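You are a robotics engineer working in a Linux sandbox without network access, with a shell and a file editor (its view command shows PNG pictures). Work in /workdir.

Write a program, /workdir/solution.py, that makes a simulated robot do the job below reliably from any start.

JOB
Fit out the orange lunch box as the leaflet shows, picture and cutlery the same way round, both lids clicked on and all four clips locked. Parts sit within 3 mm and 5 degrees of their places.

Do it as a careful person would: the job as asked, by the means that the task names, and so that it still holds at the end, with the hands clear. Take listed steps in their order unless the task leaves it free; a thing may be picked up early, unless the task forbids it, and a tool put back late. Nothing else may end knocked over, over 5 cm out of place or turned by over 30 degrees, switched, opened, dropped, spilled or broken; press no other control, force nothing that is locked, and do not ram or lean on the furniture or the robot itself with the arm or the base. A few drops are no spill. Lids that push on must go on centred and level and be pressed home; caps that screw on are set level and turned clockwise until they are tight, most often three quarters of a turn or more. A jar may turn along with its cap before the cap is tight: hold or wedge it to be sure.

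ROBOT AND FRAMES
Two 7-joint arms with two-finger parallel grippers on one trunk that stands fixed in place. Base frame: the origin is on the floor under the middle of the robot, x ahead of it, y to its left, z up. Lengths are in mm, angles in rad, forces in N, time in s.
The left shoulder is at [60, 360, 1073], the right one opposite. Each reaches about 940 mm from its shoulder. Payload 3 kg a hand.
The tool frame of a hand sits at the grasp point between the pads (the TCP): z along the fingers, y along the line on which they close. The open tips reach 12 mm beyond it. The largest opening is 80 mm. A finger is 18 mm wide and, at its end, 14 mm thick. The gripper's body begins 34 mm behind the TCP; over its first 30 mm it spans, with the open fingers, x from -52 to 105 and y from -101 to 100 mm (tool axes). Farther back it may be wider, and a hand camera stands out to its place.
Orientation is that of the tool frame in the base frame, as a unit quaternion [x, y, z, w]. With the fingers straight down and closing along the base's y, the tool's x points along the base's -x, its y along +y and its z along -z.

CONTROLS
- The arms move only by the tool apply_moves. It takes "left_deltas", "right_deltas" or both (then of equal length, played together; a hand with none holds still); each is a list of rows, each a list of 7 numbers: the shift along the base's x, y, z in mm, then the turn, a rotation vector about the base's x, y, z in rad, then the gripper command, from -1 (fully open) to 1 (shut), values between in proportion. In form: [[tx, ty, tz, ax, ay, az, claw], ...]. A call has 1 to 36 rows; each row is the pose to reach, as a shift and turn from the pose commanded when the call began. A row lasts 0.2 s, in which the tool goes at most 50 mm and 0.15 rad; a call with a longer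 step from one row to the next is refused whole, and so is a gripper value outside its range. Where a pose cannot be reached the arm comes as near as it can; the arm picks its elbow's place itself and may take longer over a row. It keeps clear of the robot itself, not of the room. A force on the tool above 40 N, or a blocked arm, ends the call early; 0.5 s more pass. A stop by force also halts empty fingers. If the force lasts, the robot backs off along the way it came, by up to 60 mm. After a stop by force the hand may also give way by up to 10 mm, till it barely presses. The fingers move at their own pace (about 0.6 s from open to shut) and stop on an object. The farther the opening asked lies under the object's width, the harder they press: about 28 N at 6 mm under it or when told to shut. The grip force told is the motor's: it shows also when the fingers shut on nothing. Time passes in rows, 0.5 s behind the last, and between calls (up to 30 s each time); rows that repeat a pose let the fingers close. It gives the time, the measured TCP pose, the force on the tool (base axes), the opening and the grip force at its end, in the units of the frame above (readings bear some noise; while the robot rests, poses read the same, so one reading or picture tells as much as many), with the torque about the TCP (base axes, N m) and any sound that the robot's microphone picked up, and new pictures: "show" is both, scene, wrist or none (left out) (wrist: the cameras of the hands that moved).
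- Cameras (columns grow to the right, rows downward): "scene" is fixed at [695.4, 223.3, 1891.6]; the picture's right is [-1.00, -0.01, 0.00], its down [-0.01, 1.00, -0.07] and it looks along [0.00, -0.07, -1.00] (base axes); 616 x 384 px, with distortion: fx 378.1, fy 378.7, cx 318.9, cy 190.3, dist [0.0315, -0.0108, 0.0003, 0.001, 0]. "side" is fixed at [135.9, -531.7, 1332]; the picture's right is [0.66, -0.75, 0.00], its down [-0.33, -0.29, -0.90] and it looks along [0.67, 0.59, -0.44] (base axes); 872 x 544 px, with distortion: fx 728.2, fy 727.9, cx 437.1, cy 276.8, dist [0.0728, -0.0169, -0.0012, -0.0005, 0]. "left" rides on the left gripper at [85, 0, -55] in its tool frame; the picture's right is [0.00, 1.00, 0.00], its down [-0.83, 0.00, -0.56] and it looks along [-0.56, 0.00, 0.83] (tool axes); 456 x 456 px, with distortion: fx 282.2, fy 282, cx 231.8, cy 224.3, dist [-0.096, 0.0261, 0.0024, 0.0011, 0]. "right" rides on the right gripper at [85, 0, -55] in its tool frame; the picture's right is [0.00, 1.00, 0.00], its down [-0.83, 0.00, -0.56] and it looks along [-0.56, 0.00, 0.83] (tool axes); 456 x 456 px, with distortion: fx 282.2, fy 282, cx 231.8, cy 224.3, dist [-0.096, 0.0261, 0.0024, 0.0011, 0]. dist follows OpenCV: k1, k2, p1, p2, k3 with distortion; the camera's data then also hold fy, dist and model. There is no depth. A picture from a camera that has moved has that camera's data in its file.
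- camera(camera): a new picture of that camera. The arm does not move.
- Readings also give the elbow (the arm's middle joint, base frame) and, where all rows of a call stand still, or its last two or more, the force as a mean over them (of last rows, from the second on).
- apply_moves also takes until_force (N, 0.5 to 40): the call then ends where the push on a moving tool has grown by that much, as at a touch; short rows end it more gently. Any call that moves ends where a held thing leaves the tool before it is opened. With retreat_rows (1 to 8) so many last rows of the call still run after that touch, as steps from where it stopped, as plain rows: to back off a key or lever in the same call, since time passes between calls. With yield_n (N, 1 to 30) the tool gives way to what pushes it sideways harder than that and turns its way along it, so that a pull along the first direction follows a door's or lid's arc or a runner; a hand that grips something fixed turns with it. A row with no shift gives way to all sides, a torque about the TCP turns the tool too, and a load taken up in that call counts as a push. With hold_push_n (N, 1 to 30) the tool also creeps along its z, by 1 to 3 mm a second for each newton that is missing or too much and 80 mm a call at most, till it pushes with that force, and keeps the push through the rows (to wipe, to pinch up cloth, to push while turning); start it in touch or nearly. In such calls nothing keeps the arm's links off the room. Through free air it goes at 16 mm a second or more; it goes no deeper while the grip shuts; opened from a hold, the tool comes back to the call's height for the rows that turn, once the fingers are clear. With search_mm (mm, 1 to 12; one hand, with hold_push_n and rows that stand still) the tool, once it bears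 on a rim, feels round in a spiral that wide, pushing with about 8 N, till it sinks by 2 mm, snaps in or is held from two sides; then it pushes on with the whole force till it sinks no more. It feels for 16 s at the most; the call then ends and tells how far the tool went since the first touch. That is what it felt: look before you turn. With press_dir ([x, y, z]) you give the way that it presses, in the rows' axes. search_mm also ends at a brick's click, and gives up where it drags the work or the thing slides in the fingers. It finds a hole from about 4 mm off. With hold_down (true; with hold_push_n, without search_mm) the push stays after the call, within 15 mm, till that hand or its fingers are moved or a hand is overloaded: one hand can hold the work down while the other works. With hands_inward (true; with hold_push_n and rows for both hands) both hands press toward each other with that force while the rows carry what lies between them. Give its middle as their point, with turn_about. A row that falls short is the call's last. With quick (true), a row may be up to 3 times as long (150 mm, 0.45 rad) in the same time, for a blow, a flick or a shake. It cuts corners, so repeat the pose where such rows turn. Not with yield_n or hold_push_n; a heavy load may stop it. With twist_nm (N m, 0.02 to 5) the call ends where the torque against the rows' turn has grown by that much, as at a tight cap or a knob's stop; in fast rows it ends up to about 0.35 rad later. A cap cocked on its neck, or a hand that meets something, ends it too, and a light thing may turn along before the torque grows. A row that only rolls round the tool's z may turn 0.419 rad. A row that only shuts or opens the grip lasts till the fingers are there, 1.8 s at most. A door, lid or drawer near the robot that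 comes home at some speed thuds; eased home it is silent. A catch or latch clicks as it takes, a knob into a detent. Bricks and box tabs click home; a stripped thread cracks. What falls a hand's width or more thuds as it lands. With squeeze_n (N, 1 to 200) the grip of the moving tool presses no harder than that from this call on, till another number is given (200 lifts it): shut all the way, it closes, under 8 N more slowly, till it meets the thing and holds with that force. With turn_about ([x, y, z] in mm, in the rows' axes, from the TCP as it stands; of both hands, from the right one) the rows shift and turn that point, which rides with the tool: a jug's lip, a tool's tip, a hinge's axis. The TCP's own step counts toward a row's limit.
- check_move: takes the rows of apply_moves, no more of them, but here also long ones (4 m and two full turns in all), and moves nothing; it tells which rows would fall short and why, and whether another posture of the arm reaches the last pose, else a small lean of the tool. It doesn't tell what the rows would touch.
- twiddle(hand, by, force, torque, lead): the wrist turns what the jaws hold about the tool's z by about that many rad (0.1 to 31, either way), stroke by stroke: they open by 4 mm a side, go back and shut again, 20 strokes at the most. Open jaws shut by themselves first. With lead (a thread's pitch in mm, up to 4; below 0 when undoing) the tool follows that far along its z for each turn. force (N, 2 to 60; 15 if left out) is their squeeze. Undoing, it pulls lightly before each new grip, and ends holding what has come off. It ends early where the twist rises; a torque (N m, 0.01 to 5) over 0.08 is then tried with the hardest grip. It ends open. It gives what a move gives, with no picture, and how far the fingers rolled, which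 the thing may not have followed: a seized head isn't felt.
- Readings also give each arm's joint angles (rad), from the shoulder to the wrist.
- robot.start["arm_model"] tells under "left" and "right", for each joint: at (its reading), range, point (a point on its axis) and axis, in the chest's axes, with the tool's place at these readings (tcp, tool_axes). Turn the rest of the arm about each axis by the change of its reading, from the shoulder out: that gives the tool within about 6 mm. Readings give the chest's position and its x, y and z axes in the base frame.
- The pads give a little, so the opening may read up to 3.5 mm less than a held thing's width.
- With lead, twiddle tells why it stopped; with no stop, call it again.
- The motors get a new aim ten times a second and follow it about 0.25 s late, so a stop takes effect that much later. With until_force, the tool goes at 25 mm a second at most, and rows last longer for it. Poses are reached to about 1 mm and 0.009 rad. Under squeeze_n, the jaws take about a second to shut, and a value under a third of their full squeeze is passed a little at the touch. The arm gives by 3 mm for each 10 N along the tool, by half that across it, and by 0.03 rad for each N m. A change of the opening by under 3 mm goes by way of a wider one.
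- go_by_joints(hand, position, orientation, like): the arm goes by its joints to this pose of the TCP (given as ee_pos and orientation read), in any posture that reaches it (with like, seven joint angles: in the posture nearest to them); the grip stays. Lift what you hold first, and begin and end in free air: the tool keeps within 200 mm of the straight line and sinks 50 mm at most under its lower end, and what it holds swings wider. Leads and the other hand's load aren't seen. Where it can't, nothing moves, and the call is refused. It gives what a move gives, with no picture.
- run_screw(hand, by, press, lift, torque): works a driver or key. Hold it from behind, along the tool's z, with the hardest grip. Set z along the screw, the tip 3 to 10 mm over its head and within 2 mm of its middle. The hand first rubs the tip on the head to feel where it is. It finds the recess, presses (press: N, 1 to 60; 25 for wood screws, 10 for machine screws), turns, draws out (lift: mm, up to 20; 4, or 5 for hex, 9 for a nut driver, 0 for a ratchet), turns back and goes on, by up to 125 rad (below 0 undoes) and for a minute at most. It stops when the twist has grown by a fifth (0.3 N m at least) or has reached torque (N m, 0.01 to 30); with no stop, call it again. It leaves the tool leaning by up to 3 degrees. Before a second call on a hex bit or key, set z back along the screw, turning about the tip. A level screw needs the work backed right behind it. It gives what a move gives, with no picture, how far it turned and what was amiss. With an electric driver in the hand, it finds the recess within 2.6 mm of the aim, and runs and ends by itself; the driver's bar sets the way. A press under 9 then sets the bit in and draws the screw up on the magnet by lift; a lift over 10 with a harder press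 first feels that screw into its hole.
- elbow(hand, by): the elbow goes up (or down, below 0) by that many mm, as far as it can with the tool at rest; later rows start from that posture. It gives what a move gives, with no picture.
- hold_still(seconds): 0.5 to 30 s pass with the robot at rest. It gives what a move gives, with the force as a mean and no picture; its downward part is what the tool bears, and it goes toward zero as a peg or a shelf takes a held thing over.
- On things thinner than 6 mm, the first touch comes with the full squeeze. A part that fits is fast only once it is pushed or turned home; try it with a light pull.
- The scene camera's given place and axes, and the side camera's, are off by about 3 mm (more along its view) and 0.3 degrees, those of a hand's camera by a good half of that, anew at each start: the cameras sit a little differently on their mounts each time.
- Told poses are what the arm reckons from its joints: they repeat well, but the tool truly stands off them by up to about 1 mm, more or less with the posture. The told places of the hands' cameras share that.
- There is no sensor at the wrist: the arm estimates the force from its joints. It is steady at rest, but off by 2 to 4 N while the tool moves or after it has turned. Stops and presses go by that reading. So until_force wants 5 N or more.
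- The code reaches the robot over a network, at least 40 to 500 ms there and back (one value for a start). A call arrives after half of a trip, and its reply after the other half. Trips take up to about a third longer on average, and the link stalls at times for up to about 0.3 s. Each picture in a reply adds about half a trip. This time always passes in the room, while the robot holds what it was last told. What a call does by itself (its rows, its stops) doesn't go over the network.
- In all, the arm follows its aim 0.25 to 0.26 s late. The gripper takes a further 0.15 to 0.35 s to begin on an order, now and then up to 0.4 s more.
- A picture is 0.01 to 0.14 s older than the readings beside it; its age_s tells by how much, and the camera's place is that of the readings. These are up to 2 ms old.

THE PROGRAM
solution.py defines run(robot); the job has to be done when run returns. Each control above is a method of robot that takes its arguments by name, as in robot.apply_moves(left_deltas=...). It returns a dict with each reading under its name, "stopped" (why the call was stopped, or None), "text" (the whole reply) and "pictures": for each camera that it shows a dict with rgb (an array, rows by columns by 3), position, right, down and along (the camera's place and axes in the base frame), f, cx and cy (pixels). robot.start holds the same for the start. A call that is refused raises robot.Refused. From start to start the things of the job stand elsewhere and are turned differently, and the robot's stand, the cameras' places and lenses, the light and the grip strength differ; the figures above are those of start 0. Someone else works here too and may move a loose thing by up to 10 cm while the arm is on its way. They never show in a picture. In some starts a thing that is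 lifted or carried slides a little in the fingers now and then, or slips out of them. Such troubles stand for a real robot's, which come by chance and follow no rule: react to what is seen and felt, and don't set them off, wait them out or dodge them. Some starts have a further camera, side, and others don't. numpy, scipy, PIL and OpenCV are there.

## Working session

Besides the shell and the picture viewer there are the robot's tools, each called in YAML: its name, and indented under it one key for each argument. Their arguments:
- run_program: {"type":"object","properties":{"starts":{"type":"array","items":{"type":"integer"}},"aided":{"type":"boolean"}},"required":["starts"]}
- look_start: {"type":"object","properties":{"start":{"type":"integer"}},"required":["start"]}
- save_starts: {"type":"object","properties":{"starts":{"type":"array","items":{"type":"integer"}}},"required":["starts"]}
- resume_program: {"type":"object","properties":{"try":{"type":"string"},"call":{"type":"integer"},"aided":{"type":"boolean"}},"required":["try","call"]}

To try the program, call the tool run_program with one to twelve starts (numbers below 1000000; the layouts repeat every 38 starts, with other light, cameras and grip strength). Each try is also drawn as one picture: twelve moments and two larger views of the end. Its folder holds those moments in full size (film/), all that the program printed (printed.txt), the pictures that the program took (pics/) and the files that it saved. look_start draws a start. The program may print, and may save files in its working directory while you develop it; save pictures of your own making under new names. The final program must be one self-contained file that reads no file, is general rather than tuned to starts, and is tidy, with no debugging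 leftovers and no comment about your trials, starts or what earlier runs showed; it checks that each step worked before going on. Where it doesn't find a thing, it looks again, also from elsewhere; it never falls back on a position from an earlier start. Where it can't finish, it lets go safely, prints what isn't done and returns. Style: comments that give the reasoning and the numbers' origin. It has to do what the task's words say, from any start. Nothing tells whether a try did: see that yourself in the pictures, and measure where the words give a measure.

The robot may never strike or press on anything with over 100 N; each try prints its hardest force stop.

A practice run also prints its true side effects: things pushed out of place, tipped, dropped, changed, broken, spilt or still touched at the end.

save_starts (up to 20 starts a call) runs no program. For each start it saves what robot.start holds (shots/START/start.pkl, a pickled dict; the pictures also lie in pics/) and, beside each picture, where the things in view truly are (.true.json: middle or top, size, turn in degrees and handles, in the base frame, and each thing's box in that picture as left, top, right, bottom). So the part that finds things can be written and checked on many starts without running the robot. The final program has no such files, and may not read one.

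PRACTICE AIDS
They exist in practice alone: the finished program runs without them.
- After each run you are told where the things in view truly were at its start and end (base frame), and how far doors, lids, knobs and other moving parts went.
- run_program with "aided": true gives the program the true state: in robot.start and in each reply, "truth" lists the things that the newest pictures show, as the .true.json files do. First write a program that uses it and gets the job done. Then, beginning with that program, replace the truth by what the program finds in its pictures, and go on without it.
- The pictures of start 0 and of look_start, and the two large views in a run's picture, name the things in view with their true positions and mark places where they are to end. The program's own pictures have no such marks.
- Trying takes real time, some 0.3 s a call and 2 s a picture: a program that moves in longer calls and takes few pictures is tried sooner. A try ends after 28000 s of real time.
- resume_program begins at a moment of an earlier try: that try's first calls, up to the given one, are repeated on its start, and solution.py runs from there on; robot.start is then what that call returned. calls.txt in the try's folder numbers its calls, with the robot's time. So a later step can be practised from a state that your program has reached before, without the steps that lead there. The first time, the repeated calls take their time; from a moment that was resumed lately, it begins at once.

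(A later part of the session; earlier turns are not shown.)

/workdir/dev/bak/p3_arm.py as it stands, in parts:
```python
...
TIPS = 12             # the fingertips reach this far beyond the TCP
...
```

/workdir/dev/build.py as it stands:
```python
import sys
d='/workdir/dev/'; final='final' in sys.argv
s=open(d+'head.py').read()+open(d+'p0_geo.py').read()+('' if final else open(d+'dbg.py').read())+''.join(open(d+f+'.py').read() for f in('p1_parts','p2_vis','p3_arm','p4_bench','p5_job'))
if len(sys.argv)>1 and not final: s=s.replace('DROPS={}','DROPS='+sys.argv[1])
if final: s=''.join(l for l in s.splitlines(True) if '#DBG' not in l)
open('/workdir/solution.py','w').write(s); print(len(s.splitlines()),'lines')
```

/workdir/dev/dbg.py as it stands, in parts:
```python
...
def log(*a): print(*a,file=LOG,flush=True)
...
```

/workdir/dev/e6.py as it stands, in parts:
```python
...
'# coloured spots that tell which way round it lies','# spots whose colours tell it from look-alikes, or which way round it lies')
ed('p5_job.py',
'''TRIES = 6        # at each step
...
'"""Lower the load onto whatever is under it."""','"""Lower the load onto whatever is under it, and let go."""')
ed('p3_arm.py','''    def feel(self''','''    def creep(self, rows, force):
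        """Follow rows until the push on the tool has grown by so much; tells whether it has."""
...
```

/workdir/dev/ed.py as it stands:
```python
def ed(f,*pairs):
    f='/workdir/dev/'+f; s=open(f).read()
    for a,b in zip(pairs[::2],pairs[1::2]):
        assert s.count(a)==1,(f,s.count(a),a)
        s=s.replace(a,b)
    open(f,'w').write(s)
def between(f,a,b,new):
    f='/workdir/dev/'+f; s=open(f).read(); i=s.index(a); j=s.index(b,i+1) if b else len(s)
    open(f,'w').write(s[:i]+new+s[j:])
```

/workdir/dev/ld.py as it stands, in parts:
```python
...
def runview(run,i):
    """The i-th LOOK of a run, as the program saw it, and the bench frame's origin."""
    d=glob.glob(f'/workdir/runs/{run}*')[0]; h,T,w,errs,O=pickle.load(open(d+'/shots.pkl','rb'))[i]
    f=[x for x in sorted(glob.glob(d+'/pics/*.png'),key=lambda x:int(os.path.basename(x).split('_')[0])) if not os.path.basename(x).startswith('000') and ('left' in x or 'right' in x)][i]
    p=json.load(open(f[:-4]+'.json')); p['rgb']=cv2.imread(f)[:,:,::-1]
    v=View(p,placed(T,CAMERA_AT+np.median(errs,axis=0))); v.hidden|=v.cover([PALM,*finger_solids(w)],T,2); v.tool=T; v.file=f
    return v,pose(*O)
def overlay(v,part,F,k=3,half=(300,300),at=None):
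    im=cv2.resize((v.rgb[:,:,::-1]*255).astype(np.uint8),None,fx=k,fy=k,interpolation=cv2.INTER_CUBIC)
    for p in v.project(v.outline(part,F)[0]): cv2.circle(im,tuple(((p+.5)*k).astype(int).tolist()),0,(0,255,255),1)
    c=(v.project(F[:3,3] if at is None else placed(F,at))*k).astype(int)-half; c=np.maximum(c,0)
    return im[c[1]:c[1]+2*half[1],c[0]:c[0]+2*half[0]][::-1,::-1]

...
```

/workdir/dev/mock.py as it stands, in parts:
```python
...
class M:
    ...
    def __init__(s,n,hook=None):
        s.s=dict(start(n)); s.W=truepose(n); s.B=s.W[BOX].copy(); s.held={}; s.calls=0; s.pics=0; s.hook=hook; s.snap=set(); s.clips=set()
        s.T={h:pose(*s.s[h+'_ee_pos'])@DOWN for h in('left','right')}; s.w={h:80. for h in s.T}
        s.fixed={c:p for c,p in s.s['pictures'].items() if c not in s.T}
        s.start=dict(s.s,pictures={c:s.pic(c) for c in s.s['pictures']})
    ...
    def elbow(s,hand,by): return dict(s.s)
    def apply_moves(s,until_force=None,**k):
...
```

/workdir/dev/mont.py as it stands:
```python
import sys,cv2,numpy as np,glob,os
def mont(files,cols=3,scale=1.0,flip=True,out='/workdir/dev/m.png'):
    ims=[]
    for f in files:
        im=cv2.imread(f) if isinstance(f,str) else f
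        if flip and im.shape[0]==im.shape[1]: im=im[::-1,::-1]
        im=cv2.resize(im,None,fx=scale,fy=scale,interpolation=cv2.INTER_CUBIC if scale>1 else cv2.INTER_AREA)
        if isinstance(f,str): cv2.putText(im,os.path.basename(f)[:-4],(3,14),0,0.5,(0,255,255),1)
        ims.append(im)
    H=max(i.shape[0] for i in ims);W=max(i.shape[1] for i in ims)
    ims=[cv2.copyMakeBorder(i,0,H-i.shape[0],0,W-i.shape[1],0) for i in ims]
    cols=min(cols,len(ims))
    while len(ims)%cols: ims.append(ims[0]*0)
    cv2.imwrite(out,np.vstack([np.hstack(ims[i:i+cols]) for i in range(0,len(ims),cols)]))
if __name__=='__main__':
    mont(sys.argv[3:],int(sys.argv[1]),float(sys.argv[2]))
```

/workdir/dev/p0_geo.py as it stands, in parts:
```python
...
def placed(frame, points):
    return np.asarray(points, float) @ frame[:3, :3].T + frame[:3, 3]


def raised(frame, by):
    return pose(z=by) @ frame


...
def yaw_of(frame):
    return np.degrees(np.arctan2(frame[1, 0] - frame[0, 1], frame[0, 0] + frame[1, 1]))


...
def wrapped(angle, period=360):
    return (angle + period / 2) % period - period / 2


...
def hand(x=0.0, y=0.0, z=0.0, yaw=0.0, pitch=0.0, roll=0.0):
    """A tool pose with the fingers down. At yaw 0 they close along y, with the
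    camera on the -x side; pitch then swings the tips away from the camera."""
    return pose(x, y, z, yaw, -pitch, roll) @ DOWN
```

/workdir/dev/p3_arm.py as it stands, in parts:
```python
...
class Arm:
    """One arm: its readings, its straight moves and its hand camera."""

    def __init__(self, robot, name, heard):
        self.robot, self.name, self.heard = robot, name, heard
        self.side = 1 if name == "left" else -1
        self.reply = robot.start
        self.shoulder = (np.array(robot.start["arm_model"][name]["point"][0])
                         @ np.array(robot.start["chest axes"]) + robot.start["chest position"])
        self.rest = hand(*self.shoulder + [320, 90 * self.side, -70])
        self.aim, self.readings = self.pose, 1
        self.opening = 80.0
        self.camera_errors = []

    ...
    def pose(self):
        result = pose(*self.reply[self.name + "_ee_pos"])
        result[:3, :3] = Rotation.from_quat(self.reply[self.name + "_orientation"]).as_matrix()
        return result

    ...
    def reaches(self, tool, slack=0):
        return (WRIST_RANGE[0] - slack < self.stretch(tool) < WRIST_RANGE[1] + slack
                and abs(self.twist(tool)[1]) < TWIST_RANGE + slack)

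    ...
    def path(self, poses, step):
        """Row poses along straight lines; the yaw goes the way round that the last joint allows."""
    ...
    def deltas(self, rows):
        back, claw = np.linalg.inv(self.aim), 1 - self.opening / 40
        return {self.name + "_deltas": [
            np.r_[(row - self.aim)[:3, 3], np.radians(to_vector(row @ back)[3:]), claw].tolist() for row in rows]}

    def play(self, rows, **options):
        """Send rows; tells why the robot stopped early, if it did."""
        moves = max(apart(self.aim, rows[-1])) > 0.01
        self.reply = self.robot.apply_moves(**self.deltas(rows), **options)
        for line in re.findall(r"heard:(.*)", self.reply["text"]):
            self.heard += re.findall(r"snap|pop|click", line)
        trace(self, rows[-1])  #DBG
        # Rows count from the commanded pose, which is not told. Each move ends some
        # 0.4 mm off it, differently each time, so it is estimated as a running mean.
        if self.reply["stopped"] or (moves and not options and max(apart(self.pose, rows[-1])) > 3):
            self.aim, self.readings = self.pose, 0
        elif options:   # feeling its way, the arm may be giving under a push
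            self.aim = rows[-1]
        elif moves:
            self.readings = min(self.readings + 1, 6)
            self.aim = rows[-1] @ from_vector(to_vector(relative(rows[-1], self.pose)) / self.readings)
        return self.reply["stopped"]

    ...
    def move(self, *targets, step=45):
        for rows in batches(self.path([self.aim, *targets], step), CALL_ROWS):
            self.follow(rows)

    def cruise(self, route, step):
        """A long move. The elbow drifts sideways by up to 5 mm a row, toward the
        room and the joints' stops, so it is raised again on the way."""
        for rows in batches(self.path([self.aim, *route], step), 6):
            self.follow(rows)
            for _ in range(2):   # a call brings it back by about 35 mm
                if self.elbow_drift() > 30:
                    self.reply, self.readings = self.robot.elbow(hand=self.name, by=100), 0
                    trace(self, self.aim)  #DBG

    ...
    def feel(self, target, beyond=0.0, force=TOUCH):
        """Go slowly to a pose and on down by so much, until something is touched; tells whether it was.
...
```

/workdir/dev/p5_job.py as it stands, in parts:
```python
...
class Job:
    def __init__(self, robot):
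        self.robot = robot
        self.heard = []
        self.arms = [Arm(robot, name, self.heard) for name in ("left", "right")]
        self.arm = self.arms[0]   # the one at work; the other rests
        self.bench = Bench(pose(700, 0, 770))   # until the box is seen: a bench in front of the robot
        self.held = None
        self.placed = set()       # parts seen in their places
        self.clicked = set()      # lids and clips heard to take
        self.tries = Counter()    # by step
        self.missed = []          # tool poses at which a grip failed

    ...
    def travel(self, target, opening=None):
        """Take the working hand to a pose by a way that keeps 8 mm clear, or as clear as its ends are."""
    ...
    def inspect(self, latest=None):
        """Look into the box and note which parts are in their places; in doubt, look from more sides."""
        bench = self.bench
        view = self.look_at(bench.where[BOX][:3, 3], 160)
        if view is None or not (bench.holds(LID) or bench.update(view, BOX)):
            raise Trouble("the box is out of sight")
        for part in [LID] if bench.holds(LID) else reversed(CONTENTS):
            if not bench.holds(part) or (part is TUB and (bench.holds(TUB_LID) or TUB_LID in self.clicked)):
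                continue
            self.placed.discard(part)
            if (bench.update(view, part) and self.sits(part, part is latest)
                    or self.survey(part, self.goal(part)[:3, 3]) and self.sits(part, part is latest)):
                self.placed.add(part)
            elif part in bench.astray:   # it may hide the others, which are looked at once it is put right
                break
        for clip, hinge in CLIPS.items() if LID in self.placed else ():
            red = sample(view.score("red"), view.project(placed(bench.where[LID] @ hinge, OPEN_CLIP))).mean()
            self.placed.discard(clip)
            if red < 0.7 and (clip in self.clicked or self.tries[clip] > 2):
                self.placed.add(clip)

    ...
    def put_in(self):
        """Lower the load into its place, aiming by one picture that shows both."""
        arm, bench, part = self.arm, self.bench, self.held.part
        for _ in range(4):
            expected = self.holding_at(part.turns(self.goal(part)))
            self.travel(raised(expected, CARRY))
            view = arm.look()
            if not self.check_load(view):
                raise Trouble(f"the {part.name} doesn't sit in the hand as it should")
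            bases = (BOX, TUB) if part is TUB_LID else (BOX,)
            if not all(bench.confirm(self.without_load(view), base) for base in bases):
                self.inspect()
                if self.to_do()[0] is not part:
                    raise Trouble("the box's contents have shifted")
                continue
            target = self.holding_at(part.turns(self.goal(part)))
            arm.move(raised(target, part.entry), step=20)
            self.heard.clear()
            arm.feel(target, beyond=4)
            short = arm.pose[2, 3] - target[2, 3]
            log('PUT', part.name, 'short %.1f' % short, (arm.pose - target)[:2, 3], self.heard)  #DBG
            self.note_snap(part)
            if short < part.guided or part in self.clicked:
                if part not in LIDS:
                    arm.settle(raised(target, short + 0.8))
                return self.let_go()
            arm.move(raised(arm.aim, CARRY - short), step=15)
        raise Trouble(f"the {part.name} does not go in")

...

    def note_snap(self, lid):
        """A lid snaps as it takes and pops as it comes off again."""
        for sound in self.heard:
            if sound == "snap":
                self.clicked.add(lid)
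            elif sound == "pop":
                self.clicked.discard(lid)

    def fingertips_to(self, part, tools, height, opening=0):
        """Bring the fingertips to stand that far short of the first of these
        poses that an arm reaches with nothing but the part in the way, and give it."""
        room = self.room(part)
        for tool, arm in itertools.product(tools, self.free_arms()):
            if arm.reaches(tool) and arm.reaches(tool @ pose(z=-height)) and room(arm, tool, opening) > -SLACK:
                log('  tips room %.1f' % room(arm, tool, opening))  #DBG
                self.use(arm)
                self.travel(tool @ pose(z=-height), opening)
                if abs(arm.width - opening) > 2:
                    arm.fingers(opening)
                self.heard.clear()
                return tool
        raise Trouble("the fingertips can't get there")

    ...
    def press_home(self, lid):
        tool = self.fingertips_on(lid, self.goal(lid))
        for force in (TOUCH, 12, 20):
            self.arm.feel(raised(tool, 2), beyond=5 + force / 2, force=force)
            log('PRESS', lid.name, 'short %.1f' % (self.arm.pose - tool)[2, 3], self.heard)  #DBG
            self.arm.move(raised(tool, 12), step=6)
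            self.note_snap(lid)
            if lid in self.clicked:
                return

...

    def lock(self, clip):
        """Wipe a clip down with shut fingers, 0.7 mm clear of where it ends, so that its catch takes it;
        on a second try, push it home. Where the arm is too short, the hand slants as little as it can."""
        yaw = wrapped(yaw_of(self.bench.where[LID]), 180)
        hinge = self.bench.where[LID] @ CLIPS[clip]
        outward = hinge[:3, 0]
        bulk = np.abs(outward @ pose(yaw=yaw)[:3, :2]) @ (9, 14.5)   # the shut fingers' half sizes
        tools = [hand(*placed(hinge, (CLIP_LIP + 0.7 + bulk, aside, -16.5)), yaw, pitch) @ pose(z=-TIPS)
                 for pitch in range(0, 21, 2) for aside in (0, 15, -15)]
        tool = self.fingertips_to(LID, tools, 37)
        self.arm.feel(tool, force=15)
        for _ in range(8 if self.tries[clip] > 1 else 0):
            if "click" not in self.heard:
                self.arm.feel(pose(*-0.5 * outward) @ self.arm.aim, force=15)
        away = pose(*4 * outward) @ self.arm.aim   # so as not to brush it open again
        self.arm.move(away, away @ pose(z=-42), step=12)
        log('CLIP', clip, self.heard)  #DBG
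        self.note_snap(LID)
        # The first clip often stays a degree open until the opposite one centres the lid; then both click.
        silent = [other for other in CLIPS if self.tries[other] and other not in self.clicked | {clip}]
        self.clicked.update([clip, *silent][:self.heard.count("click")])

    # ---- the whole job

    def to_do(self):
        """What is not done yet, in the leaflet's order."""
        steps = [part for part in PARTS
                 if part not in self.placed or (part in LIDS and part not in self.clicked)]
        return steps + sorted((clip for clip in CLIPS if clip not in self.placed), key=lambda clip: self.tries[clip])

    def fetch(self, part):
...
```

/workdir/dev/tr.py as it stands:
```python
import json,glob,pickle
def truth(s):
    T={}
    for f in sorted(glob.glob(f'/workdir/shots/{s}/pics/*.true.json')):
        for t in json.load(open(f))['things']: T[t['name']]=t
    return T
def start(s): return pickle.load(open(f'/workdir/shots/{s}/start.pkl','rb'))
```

```bash
cd /workdir/dev && cat > e7.py <<'EOF'
from ed import *
ed('p3_arm.py','''def __init__(self, robot, name, heard):
        self.robot, self.name, self.heard = robot, name, heard''','''def __init__(self, robot, name, hear):
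        self.robot, self.name, self.hear = robot, name, hear''',
'''        for line in re.findall(r"heard:(.*)", self.reply["text"]):
            self.heard += re.findall(r"snap|pop|click", line)
''','',
'''        self.reply = self.robot.apply_moves(**self.deltas(rows), **options)
''','''        self.read(self.robot.apply_moves(**self.deltas(rows), **options))
''',
'''    def play(self''','''    def read(self, reply):
        self.reply = reply
        for sound in re.findall(r"snap|pop|click", " ".join(re.findall(r"heard:(.*)", reply["text"]))):
            self.hear(sound)

    def play(self''',
'''                    self.reply, self.readings = self.robot.elbow(hand=self.name, by=100), 0
''','''                    self.read(self.robot.elbow(hand=self.name, by=100))
                    self.readings = 0
''')
between('p5_job.py','    def note_snap(','    def fingertips_to(','''    def hear(self, sound):
        """A lid snaps as it takes and pops as it comes off again; each clip clicks once."""
        lid = LID if self.tries[LID] else TUB_LID
        if sound == "snap":
            self.clicked.add(lid)
        elif sound == "pop":
            self.clicked.discard(lid)
        elif lid is LID:
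            self.clicks += 1

''')
between('p5_job.py','    def lock(','    # ---- the whole job','''    def lock(self, clip):
        """Wipe a clip down with shut fingers, 0.7 mm clear of where it ends, so that its catch takes it.
        A later try passes wider and then pushes it home. Where the arm is too short, the hand slants."""
        arm, clicks, again = self.arm, self.clicks, self.tries[clip] > 1
        yaw = wrapped(yaw_of(self.bench.where[LID]), 180)
        hinge = self.bench.where[LID] @ CLIPS[clip]
        outward = hinge[:3, 0]
        bulk = np.abs(outward @ pose(yaw=yaw)[:3, :2]) @ (9, 14.5)   # the shut fingers' half sizes
        out = CLIP_LIP + (2 if again else 0.7) + bulk
        tool = self.fingertips_to(LID, [hand(*placed(hinge, (out, aside, -16.5)), yaw, pitch) @ pose(z=-TIPS)
                                        for pitch in range(0, 21, 2) for aside in (0, 15, -15)], 37)
        jammed = self.arm.feel(tool, force=15)
        if again and not jammed:
            self.arm.feel(pose(*-3.5 * outward) @ tool, force=15)
        away = pose(*4 * outward) @ self.arm.aim   # so as not to brush it open again
        self.arm.move(away, raised(away, 42), step=12)
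        log('CLIP', clip, jammed, self.clicks)  #DBG
        if self.clicks > clicks and not jammed:
            self.clicked.add(clip)

'''.replace("arm, clicks, again = self.arm, self.clicks,","clicks, again = self.clicks,"))
ed('p5_job.py','''        self.heard = []
        self.arms = [Arm(robot, name, self.heard)''','''        self.arms = [Arm(robot, name, self.hear)''',
'''        self.tries = Counter()''','''        self.clicks = 0           # heard from all the clips
        self.tries = Counter()''',
'''            self.heard.clear()
            arm.feel(target, beyond=4)''','''            arm.feel(target, beyond=4)''',
"(arm.pose - target)[:2, 3], self.heard)","(arm.pose - target)[:2, 3], part in self.clicked)",
'''            self.note_snap(part)
            if short''','''            if short''',
'''                self.heard.clear()
''','',
"[2, 3], self.heard)  #DBG","[2, 3], lid in self.clicked)  #DBG",
'''            self.note_snap(lid)
''','',
'''        self.note_snap(part)
''','',
'''stand that far short of the first''','''stand that far over the first''',
'''arm.reaches(tool @ pose(z=-height)) and''','''arm.reaches(raised(tool, height)) and''',
'''self.travel(tool @ pose(z=-height), opening)''','''self.travel(raised(tool, height), opening)''',
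'''        for clip, hinge in CLIPS.items() if LID in self.placed else ():
''','''        # A clip may stay a degree open until another one centres the lid, and
        # click only then. So none counts as locked before all four have been heard.
        for clip, hinge in CLIPS.items() if LID in self.placed else ():
''',
'''(clip in self.clicked or self.tries[clip] > 2):''','''self.clicks >= len(CLIPS):''',
'''        """What is not done yet, in the leaflet's order."""''','''        """What is not done yet, in the leaflet's order; in a second round, the silent clips come first."""''',
'''        return steps + sorted((clip for clip in CLIPS if clip not in self.placed), key=lambda clip: self.tries[clip])
''','''        clips = [clip for clip in CLIPS if clip not in self.placed]
        return steps + sorted(clips, key=lambda clip: self.tries[clip] + (clip in self.clicked))
''')
EOF
python3 e7.py; python3 build.py; grep -n "heard\|note_snap" p5_job.py; python3 mock.py 3 | tail -2; sed -i 's/s\/^CLIP \[a-z\]\* clip\/\//s\/^CLIP [a-z]* clip\/\/; s\/ False\/\//' ev
```

```text
1553 lines
31:        self.clicked = set()      # lids and clips heard to take
32:        self.clicks = 0           # heard from all the clips
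202:        # click only then. So none counts as locked before all four have been heard.
The lunch box is fitted out and locked.
3 divider 0.6 tub 0.2 tub lid 0.2 fork 0.1 spoon 0.0 box lid 0.3 calls 166 pics 26 6 s
```

run_program:
  starts: [151,163,169]
  aided: true

```text
start 151: the program ran to its end; ended at 563 s after 336 calls; force stops 0; side effects: none; picture: runs/057_start151/film.png
truly, at the start (base frame, mm): lunch box divider middle [780.0, -25.0, 791.0], turned -90.0 degrees; pickle tub middle [893.0, -204.0, 781.0], turned -171.0 degrees; small spoon middle [747.0, -150.0, 784.0], turned -90.0 degrees; small fork middle [705.0, -150.0, 783.0], turned -90.0 degrees; pickle tub lid middle [803.0, -241.0, 775.0], turned -177.0 degrees; balloon lunch box lid middle [775.0, 385.0, 799.0], turned -90.0 degrees; orange lunch box middle [785.0, 135.0, 794.0], turned -90.0 degrees; orange lunch box right end clip middle [775.0, 271.0, 805.0], turned to 110.0 degrees (shut 0.0, open 110.0); lunch box work board middle [765.0, 135.0, 779.0], turned -90.0 degrees; orange lunch box near side clip middle [700.0, 385.0, 805.0], turned to 110.0 degrees (shut 0.0, open 110.0); purple lunch box left end clip middle [795.0, -480.0, 932.0], turned to -0.0 degrees (shut 0.0, open 110.0); purple lunch box near side clip middle [735.0, -584.0, 932.0], turned to -0.0 degrees (shut 0.0, open 110.0); orange lunch box far side clip middle [850.0, 385.0, 805.0], turned to 110.0 degrees (shut 0.0, open 110.0); lunch box leaflet middle [979.0, 149.0, 893.0], turned -90.0 degrees; purple lunch box lid middle [800.0, -580.0, 941.0], turned -87.0 degrees; purple lunch box middle [800.0, -580.0, 915.0], turned -87.0 degrees
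truly, at the end (base frame, mm): lunch box divider middle [787.0, 116.0, 794.0], turned -90.0 degrees; pickle tub middle [785.0, 79.0, 788.0], turned -89.0 degrees; small spoon middle [804.0, 171.0, 792.0], turned -89.0 degrees; small fork middle [765.0, 170.0, 791.0], turned -89.0 degrees; pickle tub lid middle [785.0, 79.0, 807.0], turned 90.0 degrees; balloon lunch box lid middle [785.0, 134.0, 820.0], turned -90.0 degrees; purple lunch box near side clip middle [735.0, -584.0, 932.0], turned to -0.0 degrees (shut 0.0, open 110.0); purple lunch box left end clip middle [795.0, -480.0, 932.0], turned to -0.0 degrees (shut 0.0, open 110.0); purple lunch box lid middle [800.0, -580.0, 941.0], turned -87.0 degrees; purple lunch box middle [800.0, -580.0, 915.0], turned -87.0 degrees
truly, parts that move: orange lunch box right end clip turns from 0 (shut) to 110 (open) degrees: 110 at the start, 0.2 to 110 on the way, 0.3 at the end; orange lunch box near side clip turns from 0 (shut) to 110 (open) degrees: 110 at the start, 0.5 to 110 on the way, 0.5 at the end; purple lunch box left end clip turns from 0 (shut) to 110 (open) degrees: -0 at the start, -0 to -0 on the way, -0 at the end; purple lunch box near side clip turns from 0 (shut) to 110 (open) degrees: -0 at the start, -0 to -0 on the way, -0 at the end; orange lunch box far side clip turns from 0 (shut) to 110 (open) degrees: 110 at the start, 0.3 to 110 on the way, 0.3 at the end; orange lunch box left end clip turns from 0 (shut) to 110 (open) degrees: 110 at the start, 0.2 to 110 on the way, 0.2 at the end; pink lunch box near side clip turns from 0 (shut) to 110 (open) degrees: -0 at the start, -0 to -0 on the way, -0 at the end; right bench cupboard door turns from 0 (shut) to 108 (open) degrees: 0 at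 the start, 0 to 0 on the way, 0 at the end
the fingers met something over the tub
The lunch box is fitted out and locked.

start 163: the program ran to its end; ended at 482 s after 286 calls; force stops 0; side effects: none; picture: runs/057_start163/film.png
truly, at the start (base frame, mm): lunch box divider middle [780.0, -25.0, 791.0], turned -90.0 degrees; pickle tub middle [821.0, -100.0, 785.0], turned -90.0 degrees; small spoon middle [747.0, -150.0, 784.0], turned -90.0 degrees; small fork middle [705.0, -150.0, 783.0], turned -90.0 degrees; pickle tub lid middle [876.0, -215.0, 774.0], turned 148.0 degrees; balloon lunch box lid middle [775.0, 385.0, 799.0], turned -90.0 degrees; orange lunch box right end clip middle [775.0, 271.0, 805.0], turned to 110.0 degrees (shut 0.0, open 110.0); orange lunch box middle [785.0, 135.0, 794.0], turned -90.0 degrees; lunch box work board middle [765.0, 135.0, 779.0], turned -90.0 degrees; orange lunch box near side clip middle [700.0, 385.0, 805.0], turned to 110.0 degrees (shut 0.0, open 110.0); purple lunch box left end clip middle [795.0, -480.0, 932.0], turned to -0.0 degrees (shut 0.0, open 110.0); purple lunch box near side clip middle [735.0, -584.0, 932.0], turned to -0.0 degrees (shut 0.0, open 110.0)
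truly, at the end (base frame, mm): lunch box divider middle [782.0, -25.0, 791.0], turned -89.0 degrees; pickle tub middle [821.0, -100.0, 785.0], turned -90.0 degrees; small spoon middle [747.0, -150.0, 784.0], turned -90.0 degrees; small fork middle [705.0, -150.0, 783.0], turned -90.0 degrees; pickle tub lid middle [876.0, -216.0, 774.0], turned 148.0 degrees; balloon lunch box lid middle [775.0, 385.0, 799.0], turned -90.0 degrees; orange lunch box near side clip middle [700.0, 385.0, 805.0], turned to 109.9 degrees (shut 0.0, open 110.0); purple lunch box near side clip middle [735.0, -584.0, 932.0], turned to -0.0 degrees (shut 0.0, open 110.0); purple lunch box left end clip middle [795.0, -480.0, 932.0], turned to -0.0 degrees (shut 0.0, open 110.0); orange lunch box left end clip middle [775.0, 498.0, 805.0], turned to 109.9 degrees (shut 0.0, open 110.0); purple lunch box middle [800.0, -580.0, 915.0], turned -87.0 degrees
truly, parts that move: orange lunch box right end clip turns from 0 (shut) to 110 (open) degrees: 110 at the start, 109.9 to 110 on the way, 109.9 at the end; orange lunch box near side clip turns from 0 (shut) to 110 (open) degrees: 110 at the start, 109.9 to 110 on the way, 109.9 at the end; purple lunch box left end clip turns from 0 (shut) to 110 (open) degrees: -0 at the start, -0 to -0 on the way, -0 at the end; purple lunch box near side clip turns from 0 (shut) to 110 (open) degrees: -0 at the start, -0 to -0 on the way, -0 at the end; orange lunch box far side clip turns from 0 (shut) to 110 (open) degrees: 110 at the start, 109.9 to 110 on the way, 109.9 at the end; orange lunch box left end clip turns from 0 (shut) to 110 (open) degrees: 110 at the start, 109.9 to 110 on the way, 109.9 at the end; pink lunch box near side clip turns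 from 0 (shut) to 110 (open) degrees: -0 at the start, -0 to -0 on the way, -0 at the end; right bench cupboard door turns from 0 (shut) to 108 (open) degrees: 0 at the start, 0 to 0 on the way, 0 at the end
the divider does not go in
the divider does not go in
the divider does not go in
the divider does not go in
the divider does not go in
the divider does not go in
Not done: divider, tub, tub lid, fork, spoon, box lid, near clip, far clip, right clip, left clip

start 169: the program ran to its end; ended at 981 s after 578 calls; force stops 0; side effects: none; picture: runs/057_start169/film.png
truly, at the start (base frame, mm): lunch box divider middle [780.0, -25.0, 791.0], turned -90.0 degrees; pickle tub middle [821.0, -100.0, 785.0], turned -90.0 degrees; small spoon middle [747.0, -150.0, 784.0], turned -90.0 degrees; small fork middle [705.0, -150.0, 783.0], turned -90.0 degrees; pickle tub lid middle [908.0, -200.0, 768.0], turned 60.0 degrees; balloon lunch box lid middle [775.0, 385.0, 799.0], turned -90.0 degrees; orange lunch box right end clip middle [775.0, 271.0, 805.0], turned to 110.0 degrees (shut 0.0, open 110.0); orange lunch box near side clip middle [700.0, 385.0, 805.0], turned to 110.0 degrees (shut 0.0, open 110.0); orange lunch box middle [785.0, 135.0, 794.0], turned -90.0 degrees; lunch box work board middle [765.0, 135.0, 779.0], turned -90.0 degrees; orange lunch box far side clip middle [850.0, 385.0, 805.0], turned to 110.0 degrees (shut 0.0, open 110.0); orange lunch box left end clip middle [775.0, 498.0, 805.0], turned to 110.0 degrees (shut 0.0, open 110.0); lunch box leaflet middle [979.0, 149.0, 893.0], turned -90.0 degrees; purple lunch box left end clip middle [795.0, -480.0, 932.0], turned to -0.0 degrees (shut 0.0, open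 110.0)
truly, at the end (base frame, mm): lunch box divider middle [785.0, 117.0, 794.0], turned -91.0 degrees; pickle tub middle [784.0, 80.0, 788.0], turned -93.0 degrees; small spoon middle [747.0, -150.0, 784.0], turned -90.0 degrees; small fork middle [705.0, -150.0, 783.0], turned -90.0 degrees; pickle tub lid middle [935.0, -112.0, 766.0], turned 63.0 degrees; balloon lunch box lid middle [775.0, 385.0, 799.0], turned -90.0 degrees; orange lunch box near side clip middle [700.0, 385.0, 805.0], turned to 110.0 degrees (shut 0.0, open 110.0); purple lunch box near side clip middle [735.0, -584.0, 932.0], turned to -0.0 degrees (shut 0.0, open 110.0); purple lunch box left end clip middle [795.0, -480.0, 932.0], turned to -0.0 degrees (shut 0.0, open 110.0); purple lunch box lid middle [800.0, -580.0, 941.0], turned -87.0 degrees; orange lunch box left end clip middle [775.0, 498.0, 805.0], turned to 110.0 degrees (shut 0.0, open 110.0); purple lunch box middle [800.0, -580.0, 915.0], turned -87.0 degrees
truly, parts that move: orange lunch box right end clip turns from 0 (shut) to 110 (open) degrees: 110 at the start, 110 to 110 on the way, 110 at the end; orange lunch box near side clip turns from 0 (shut) to 110 (open) degrees: 110 at the start, 110 to 110 on the way, 110 at the end; orange lunch box far side clip turns from 0 (shut) to 110 (open) degrees: 110 at the start, 110 to 110 on the way, 110 at the end; orange lunch box left end clip turns from 0 (shut) to 110 (open) degrees: 110 at the start, 110 to 110 on the way, 110 at the end; purple lunch box left end clip turns from 0 (shut) to 110 (open) degrees: -0 at the start, -0 to -0 on the way, -0 at the end; purple lunch box near side clip turns from 0 (shut) to 110 (open) degrees: -0 at the start, -0 to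 -0 on the way, -0 at the end; pink lunch box right end clip turns from 0 (shut) to 110 (open) degrees: -0 at the start, -0 to -0 on the way, -0 at the end; right bench cupboard door turns from 0 (shut) to 108 (open) degrees: 0 at the start, 0 to 0 on the way, 0 at the end
neither hand can take the tub lid as it lies
neither hand can take the tub lid as it lies
neither hand can take the tub lid as it lies
neither hand can take the tub lid as it lies
neither hand can take the tub lid as it lies
neither hand can take the tub lid as it lies
Not done: tub lid, fork, spoon, box lid, near clip, far clip, right clip, left clip
```

```bash
cd /workdir/dev && ./lg 057_start163 | grep -vE "LOOK" | sed -n '6,34p' | cut -c1-150; ./sh 057_start169 "tub lid" tlid 8
```

```text
 2.2 r [379.8 -449.9 1003.] e-30 yaw 0.1 [0.2 -0.1] err [-0.2 0.2 0.] F -0.3 -0.2 0.9 w 79.9 0.1
 3.5 r [380 -449.9 1003.1] e-30 yaw 0.0 [0 -0.] err [0.1 0.1 0.1] F -0.3 -0.5 0.9 w 79.9 0.1
 4.8 r [380 -449.8 1003.1] e-30 yaw 0.0 [0 -0.] err [0.1 0.2 0.1] F -0.3 -0.8 0.8 w 79.9 0.1
 7.8 l [750.9 136.7 956.9] e5 yaw 0.0 [0 -0.] err [0.4 -0.5 1.2] F -0.7 1.3 1.4 w 79.9 0.0
 9.2 l [785.2 134.7 939.9] e4 yaw 0.0 [0 0.1] err [-1.2 0.1 -0.1] F -0.8 1.2 -0.4 w 79.9 0.1
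 tips room -0.0
 13.7 l [664.7 -31.6 939.4] e10 yaw 0.0 [0 -0.] err [1.1 1.1 -0.6] F 0.1 1.4 1.3 w 0.0 15.4
 16.6 l [566.1 -165.5 867.7] e15 yaw 0.0 [0 -0.] err [0.4 1. -0.] F -1.0 2.5 -0.1 w 0.0 15.3
 18.7 l [627.1 -16.8 795.5] e15 yaw -0.1 [-0.2 0.] err [-0.8 -0.4 0.1] F -3.0 1.3 -1.0 w 0.0 16.2
 20.8 l [690.3 133.8 795.4] e11 yaw 0.0 [0 -0.] err [0.3 0 -0.] F -2.2 0.8 -0.2 w 0.0 16.0
 24.1 l [690.2 133.5 781.3] e11 yaw 0.0 [0 -0.] err [0.2 -0.3 7.9] F 1.5 0.3 1.2 w 0.0 15.4 TOUCH12
board 0.8661187892361113
 25.9 l [689.9 134.8 849.9] e10 yaw 0.5 [0 -0.1] err [-0.1 1. -0.5] F 1.5 -0.6 2.0 w 0.0 15.2
roughness 0.0061423415 0.020586774 [785. 134. 769.3 0 0 0.1]
STEP divider
 28.2 l [-264.1 172.2 164.2] e0 yaw -0.0 [0.1 -0.1] err [-0.1 -0.5 0.1] F -0.1 1.9 0.9 w 0.0 15.2
 30.1 l [-404.9 315.4 234.1] e33 yaw 0.2 [-0.1 -0.1] err [-0.1 -0.5 0.4] F 0.4 -1.1 0.4 w 0.0 15.5
 31.5 l [-405.1 315.4 233.9] e32 yaw 0.2 [0.1 0.1] err [-0.2 -0.3 0.1] F 0.1 -1.0 0.8 w 0.0 15.7
 32.8 l [-405.1 315.4 233.9] e32 yaw 0.2 [0.1 0.1] err [-0.2 -0.3 0.1] F 0.1 -1.0 0.7 w 0.0 15.7
 35.7 r [-192.8 -458. 211.8] e0 yaw 0.0 [0 -0.] err [-0.7 -1. -0.] F 0.2 0.8 2.2 w 79.9 0.0
 38.0 r [21. -329.6 189.6] e-4 yaw 0.0 [-0.1 0.2] err [0.2 0.3 -0.4] F -1.2 -0.5 -0.1 w 79.9 0.0
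 measure tub free 0.95 flat 0.95 seen 1.00 [35. -234. 0 0 0 -0.1] free-flat [-0.1 0 0.4 0.2 -0.1 0.]
 measure tub free 0.95 flat 0.95 seen 1.00 [35. -234. 0 0 0 179.9] free-flat [0.1 0 0.3 -0.2 0.1 0.]
 measure tub free 0.95 flat 0.95 seen 1.00 [35. -234. 0 0 0 -0.1] free-flat [-0.1 0 0.4 0.2 -0.1 0.]
 measure tub free 0.95 flat 0.95 seen 1.00 [35. -234. 0 0 0 179.9] free-flat [0.1 0 0.3 -0.2 0.1 0.]
 measure tub free 0.95 flat 0.95 seen 1.00 [35. -234. 0 0 0 -0.1] free-flat [-0.1 0 0.4 0.2 -0.1 0.]
 measure tub lid free 0.97 flat 0.54 seen 1.00 [94.9 -350.4 -9. 0 0 58.1] free-flat [-2.1 5.7 6.9 12.5 7.8 1.1]
 measure tub lid free 0.97 flat 0.54 seen 1.00 [94.9 -350.4 -9. 0 0 58.1] free-flat [-2.1 5.7 6.9 12.5 7.8 1.1]
 measure tub lid free 0.97 flat 0.54 seen 1.00 [94.9 -350.4 -9. 0 0 58.1] free-flat [-2.1 5.8 6.9 12.5 7.8 1.1]
STEP tub lid
PLAN tub lid right [10 0 16. 0 50 0.] 53 [-88. -150 0 0 0 150.]
 L12 tlid 934 -114 766 y153 t0 
 L13 tlid 935 -112 766 y153 t0 
 triangulate tub lid 0.84 (([151.5, -246.7, -10 , -0.4, -1. , 152.8]), (1.0))
 triangulate tub lid 0.87 (([151.1, -246.7, -9.9, -0.6, -1.1, 152.8]), (1.0))
 triangulate tub lid 0.87 (([151.5, -246.6, -10.3, -0.5, -1.2, 152.7]), (1.0))
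 triangulate tub lid 0.87 (([151.3, -246.7, -9.9, -0.3, -1.3, 152.8]), (1.0))
```

```bash
cd /workdir/dev && ./lg 057_start163 | awk '/^PLAN divider/{n++} n==1' | sed 's/| tub .*//' | grep -vE "^ [0-9.]+ r " | tail -n +4 | head -24 | cut -c1-150; grep -h "confirm orange" ../runs/0[45]*/log.txt | awk '{print $4}' | sort | uniq -c | awk '{printf "%s:%s ",$2,$1}'; python3 - <<'EOF'
import sys; sys.path.insert(0,'/workdir/dev')
from ld import *
v,O=runview('057_start163',3)
cv2.imwrite('/workdir/dev/m.png',overlay(v,BOX,O,k=2,half=(490,300)))
EOF
```

```text
 52.5 l [-27. -161. 115.6] e15 yaw -0.3 [-0.2 -15.9] err [-0.3 -0.9 -0.3] F 0.9 0.3 -0.7 w 20.1 0.0
 LOOK 2 | div 780 -25 791 y0 t0 
 measure divider free 1.00 flat 0.99 seen 1.00 [-5.8 -159.9 0 0 0 0.1] free-flat [0.8 0 0.9 0 3.3 -0.]
 54.6 l [-11.8 -159.9 63.] e13 yaw 0.2 [-0.1 -16.] err [0.2 0 0.9] F 1.8 0.3 0.8 w 20.1 0.0
 58.8 l [-5.6 -160.7 38.2] e11 yaw 0.2 [-0.1 -16.] err [-0.2 -0.8 -0.8] F -0.3 -0.6 0.4 w 20.1 0.1
 60.4 l [-5.3 -160.4 38.1] e11 yaw 0.2 [0 -16.] err [0.1 -0.5 -0.9] F 0.3 1.7 0.3 w 2.7 21.4
 62.1 l [-5.3 -160.8 58.9] e12 yaw 0.2 [-0.1 -16.] err [0.1 -0.9 -0.1] F -0.6 -0.4 -1.2 w 2.7 21.2
 63.8 l [-21.1 -160.8 114.] e14 yaw 0.2 [-0.1 -16.] err [0.1 -0.7 0.] F -0.7 -0.5 -0.6 w 2.7 20.5
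 65.9 l [0.5 -17.7 111.3] e16 yaw 0.1 [0.1 -16.] err [0.3 0.3 0.2] F -0.7 -0.4 -0.5 w 2.7 21.2
 LOOK 3 | div 786 117 864 y0 t0 
 confirm orange box 0.45 seen 0.93 [-0.1 0.5 -0.2 0 0 0.1]
 68.2 l [-0.1 -0.1 158.9] e17 yaw -0.1 [-0.1 -0.2] err [-0.1 -0.1 -1.1] F 0.5 -1.0 -1.6 w 2.7 20.8
 LOOK 4 | div 781 134 913 y0 t16 
 measure orange box free 0.97 flat 0.97 seen 0.98 [0 0.2 0 0 0 0.1] free-flat [0.1 0 -0.9 0 -0.1 -0.]
 70.6 l [0.6 -17.7 111.4] e15 yaw 0.1 [0 -16.2] err [0.4 0 0.3] F -0.7 -0.3 -0.4 w 2.7 20.4
 LOOK 5 | div 786 116 864 y0 t0 
 confirm orange box 0.45 seen 0.92 [-0.1 0.5 -0.1 0 0 -0.]
 72.8 l [-0.2 0 160.1] e17 yaw -0.0 [0.1 -0.1] err [-0.2 -0.3 0.1] F -0.8 -0.7 -0.4 w 2.7 20.6
 LOOK 6 | div 781 134 913 y0 t16 
 measure orange box free 0.97 flat 0.97 seen 0.98 [-0.3 0.1 0 0 0 0.1] free-flat [0 0 -0.5 -0.1 0 -0.]
 75.2 l [0.2 -18.3 111.2] e15 yaw 0.2 [0 -16.] err [0.3 -0.4 0.1] F -0.7 0.2 0.1 w 2.7 20.8
 LOOK 7 | div 786 116 864 y0 t0 
 confirm orange box 0.45 seen 0.93 [-0.2 1. 0 0 0 0.]
 77.4 l [-0.3 -0.3 159.3] e16 yaw 0.0 [-0.1 -0.1] err [0 -0.4 -0.7] F 0.6 -0.2 -1.7 w 2.7 21.5
0.00:1 0.44:5 0.45:13 0.46:6 0.47:1 0.53:1 0.57:1 0.60:1 0.61:2 0.63:1 0.69:1 0.74:2 0.75:1 0.76:1 0.77:1 0.78:2 0.79:2 0.80:3 0.81:1 0.82:3 0.83:8 0.84:10 0.85:5 0.86:4 0.87:2 0.88:2 0.89:2 0.90:2 0.91:9 0.92:7 0.93:5 0.94:8 0.95:7 0.96:7 0.97:27 0.98:41 0.99:88 1.00:5 
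```

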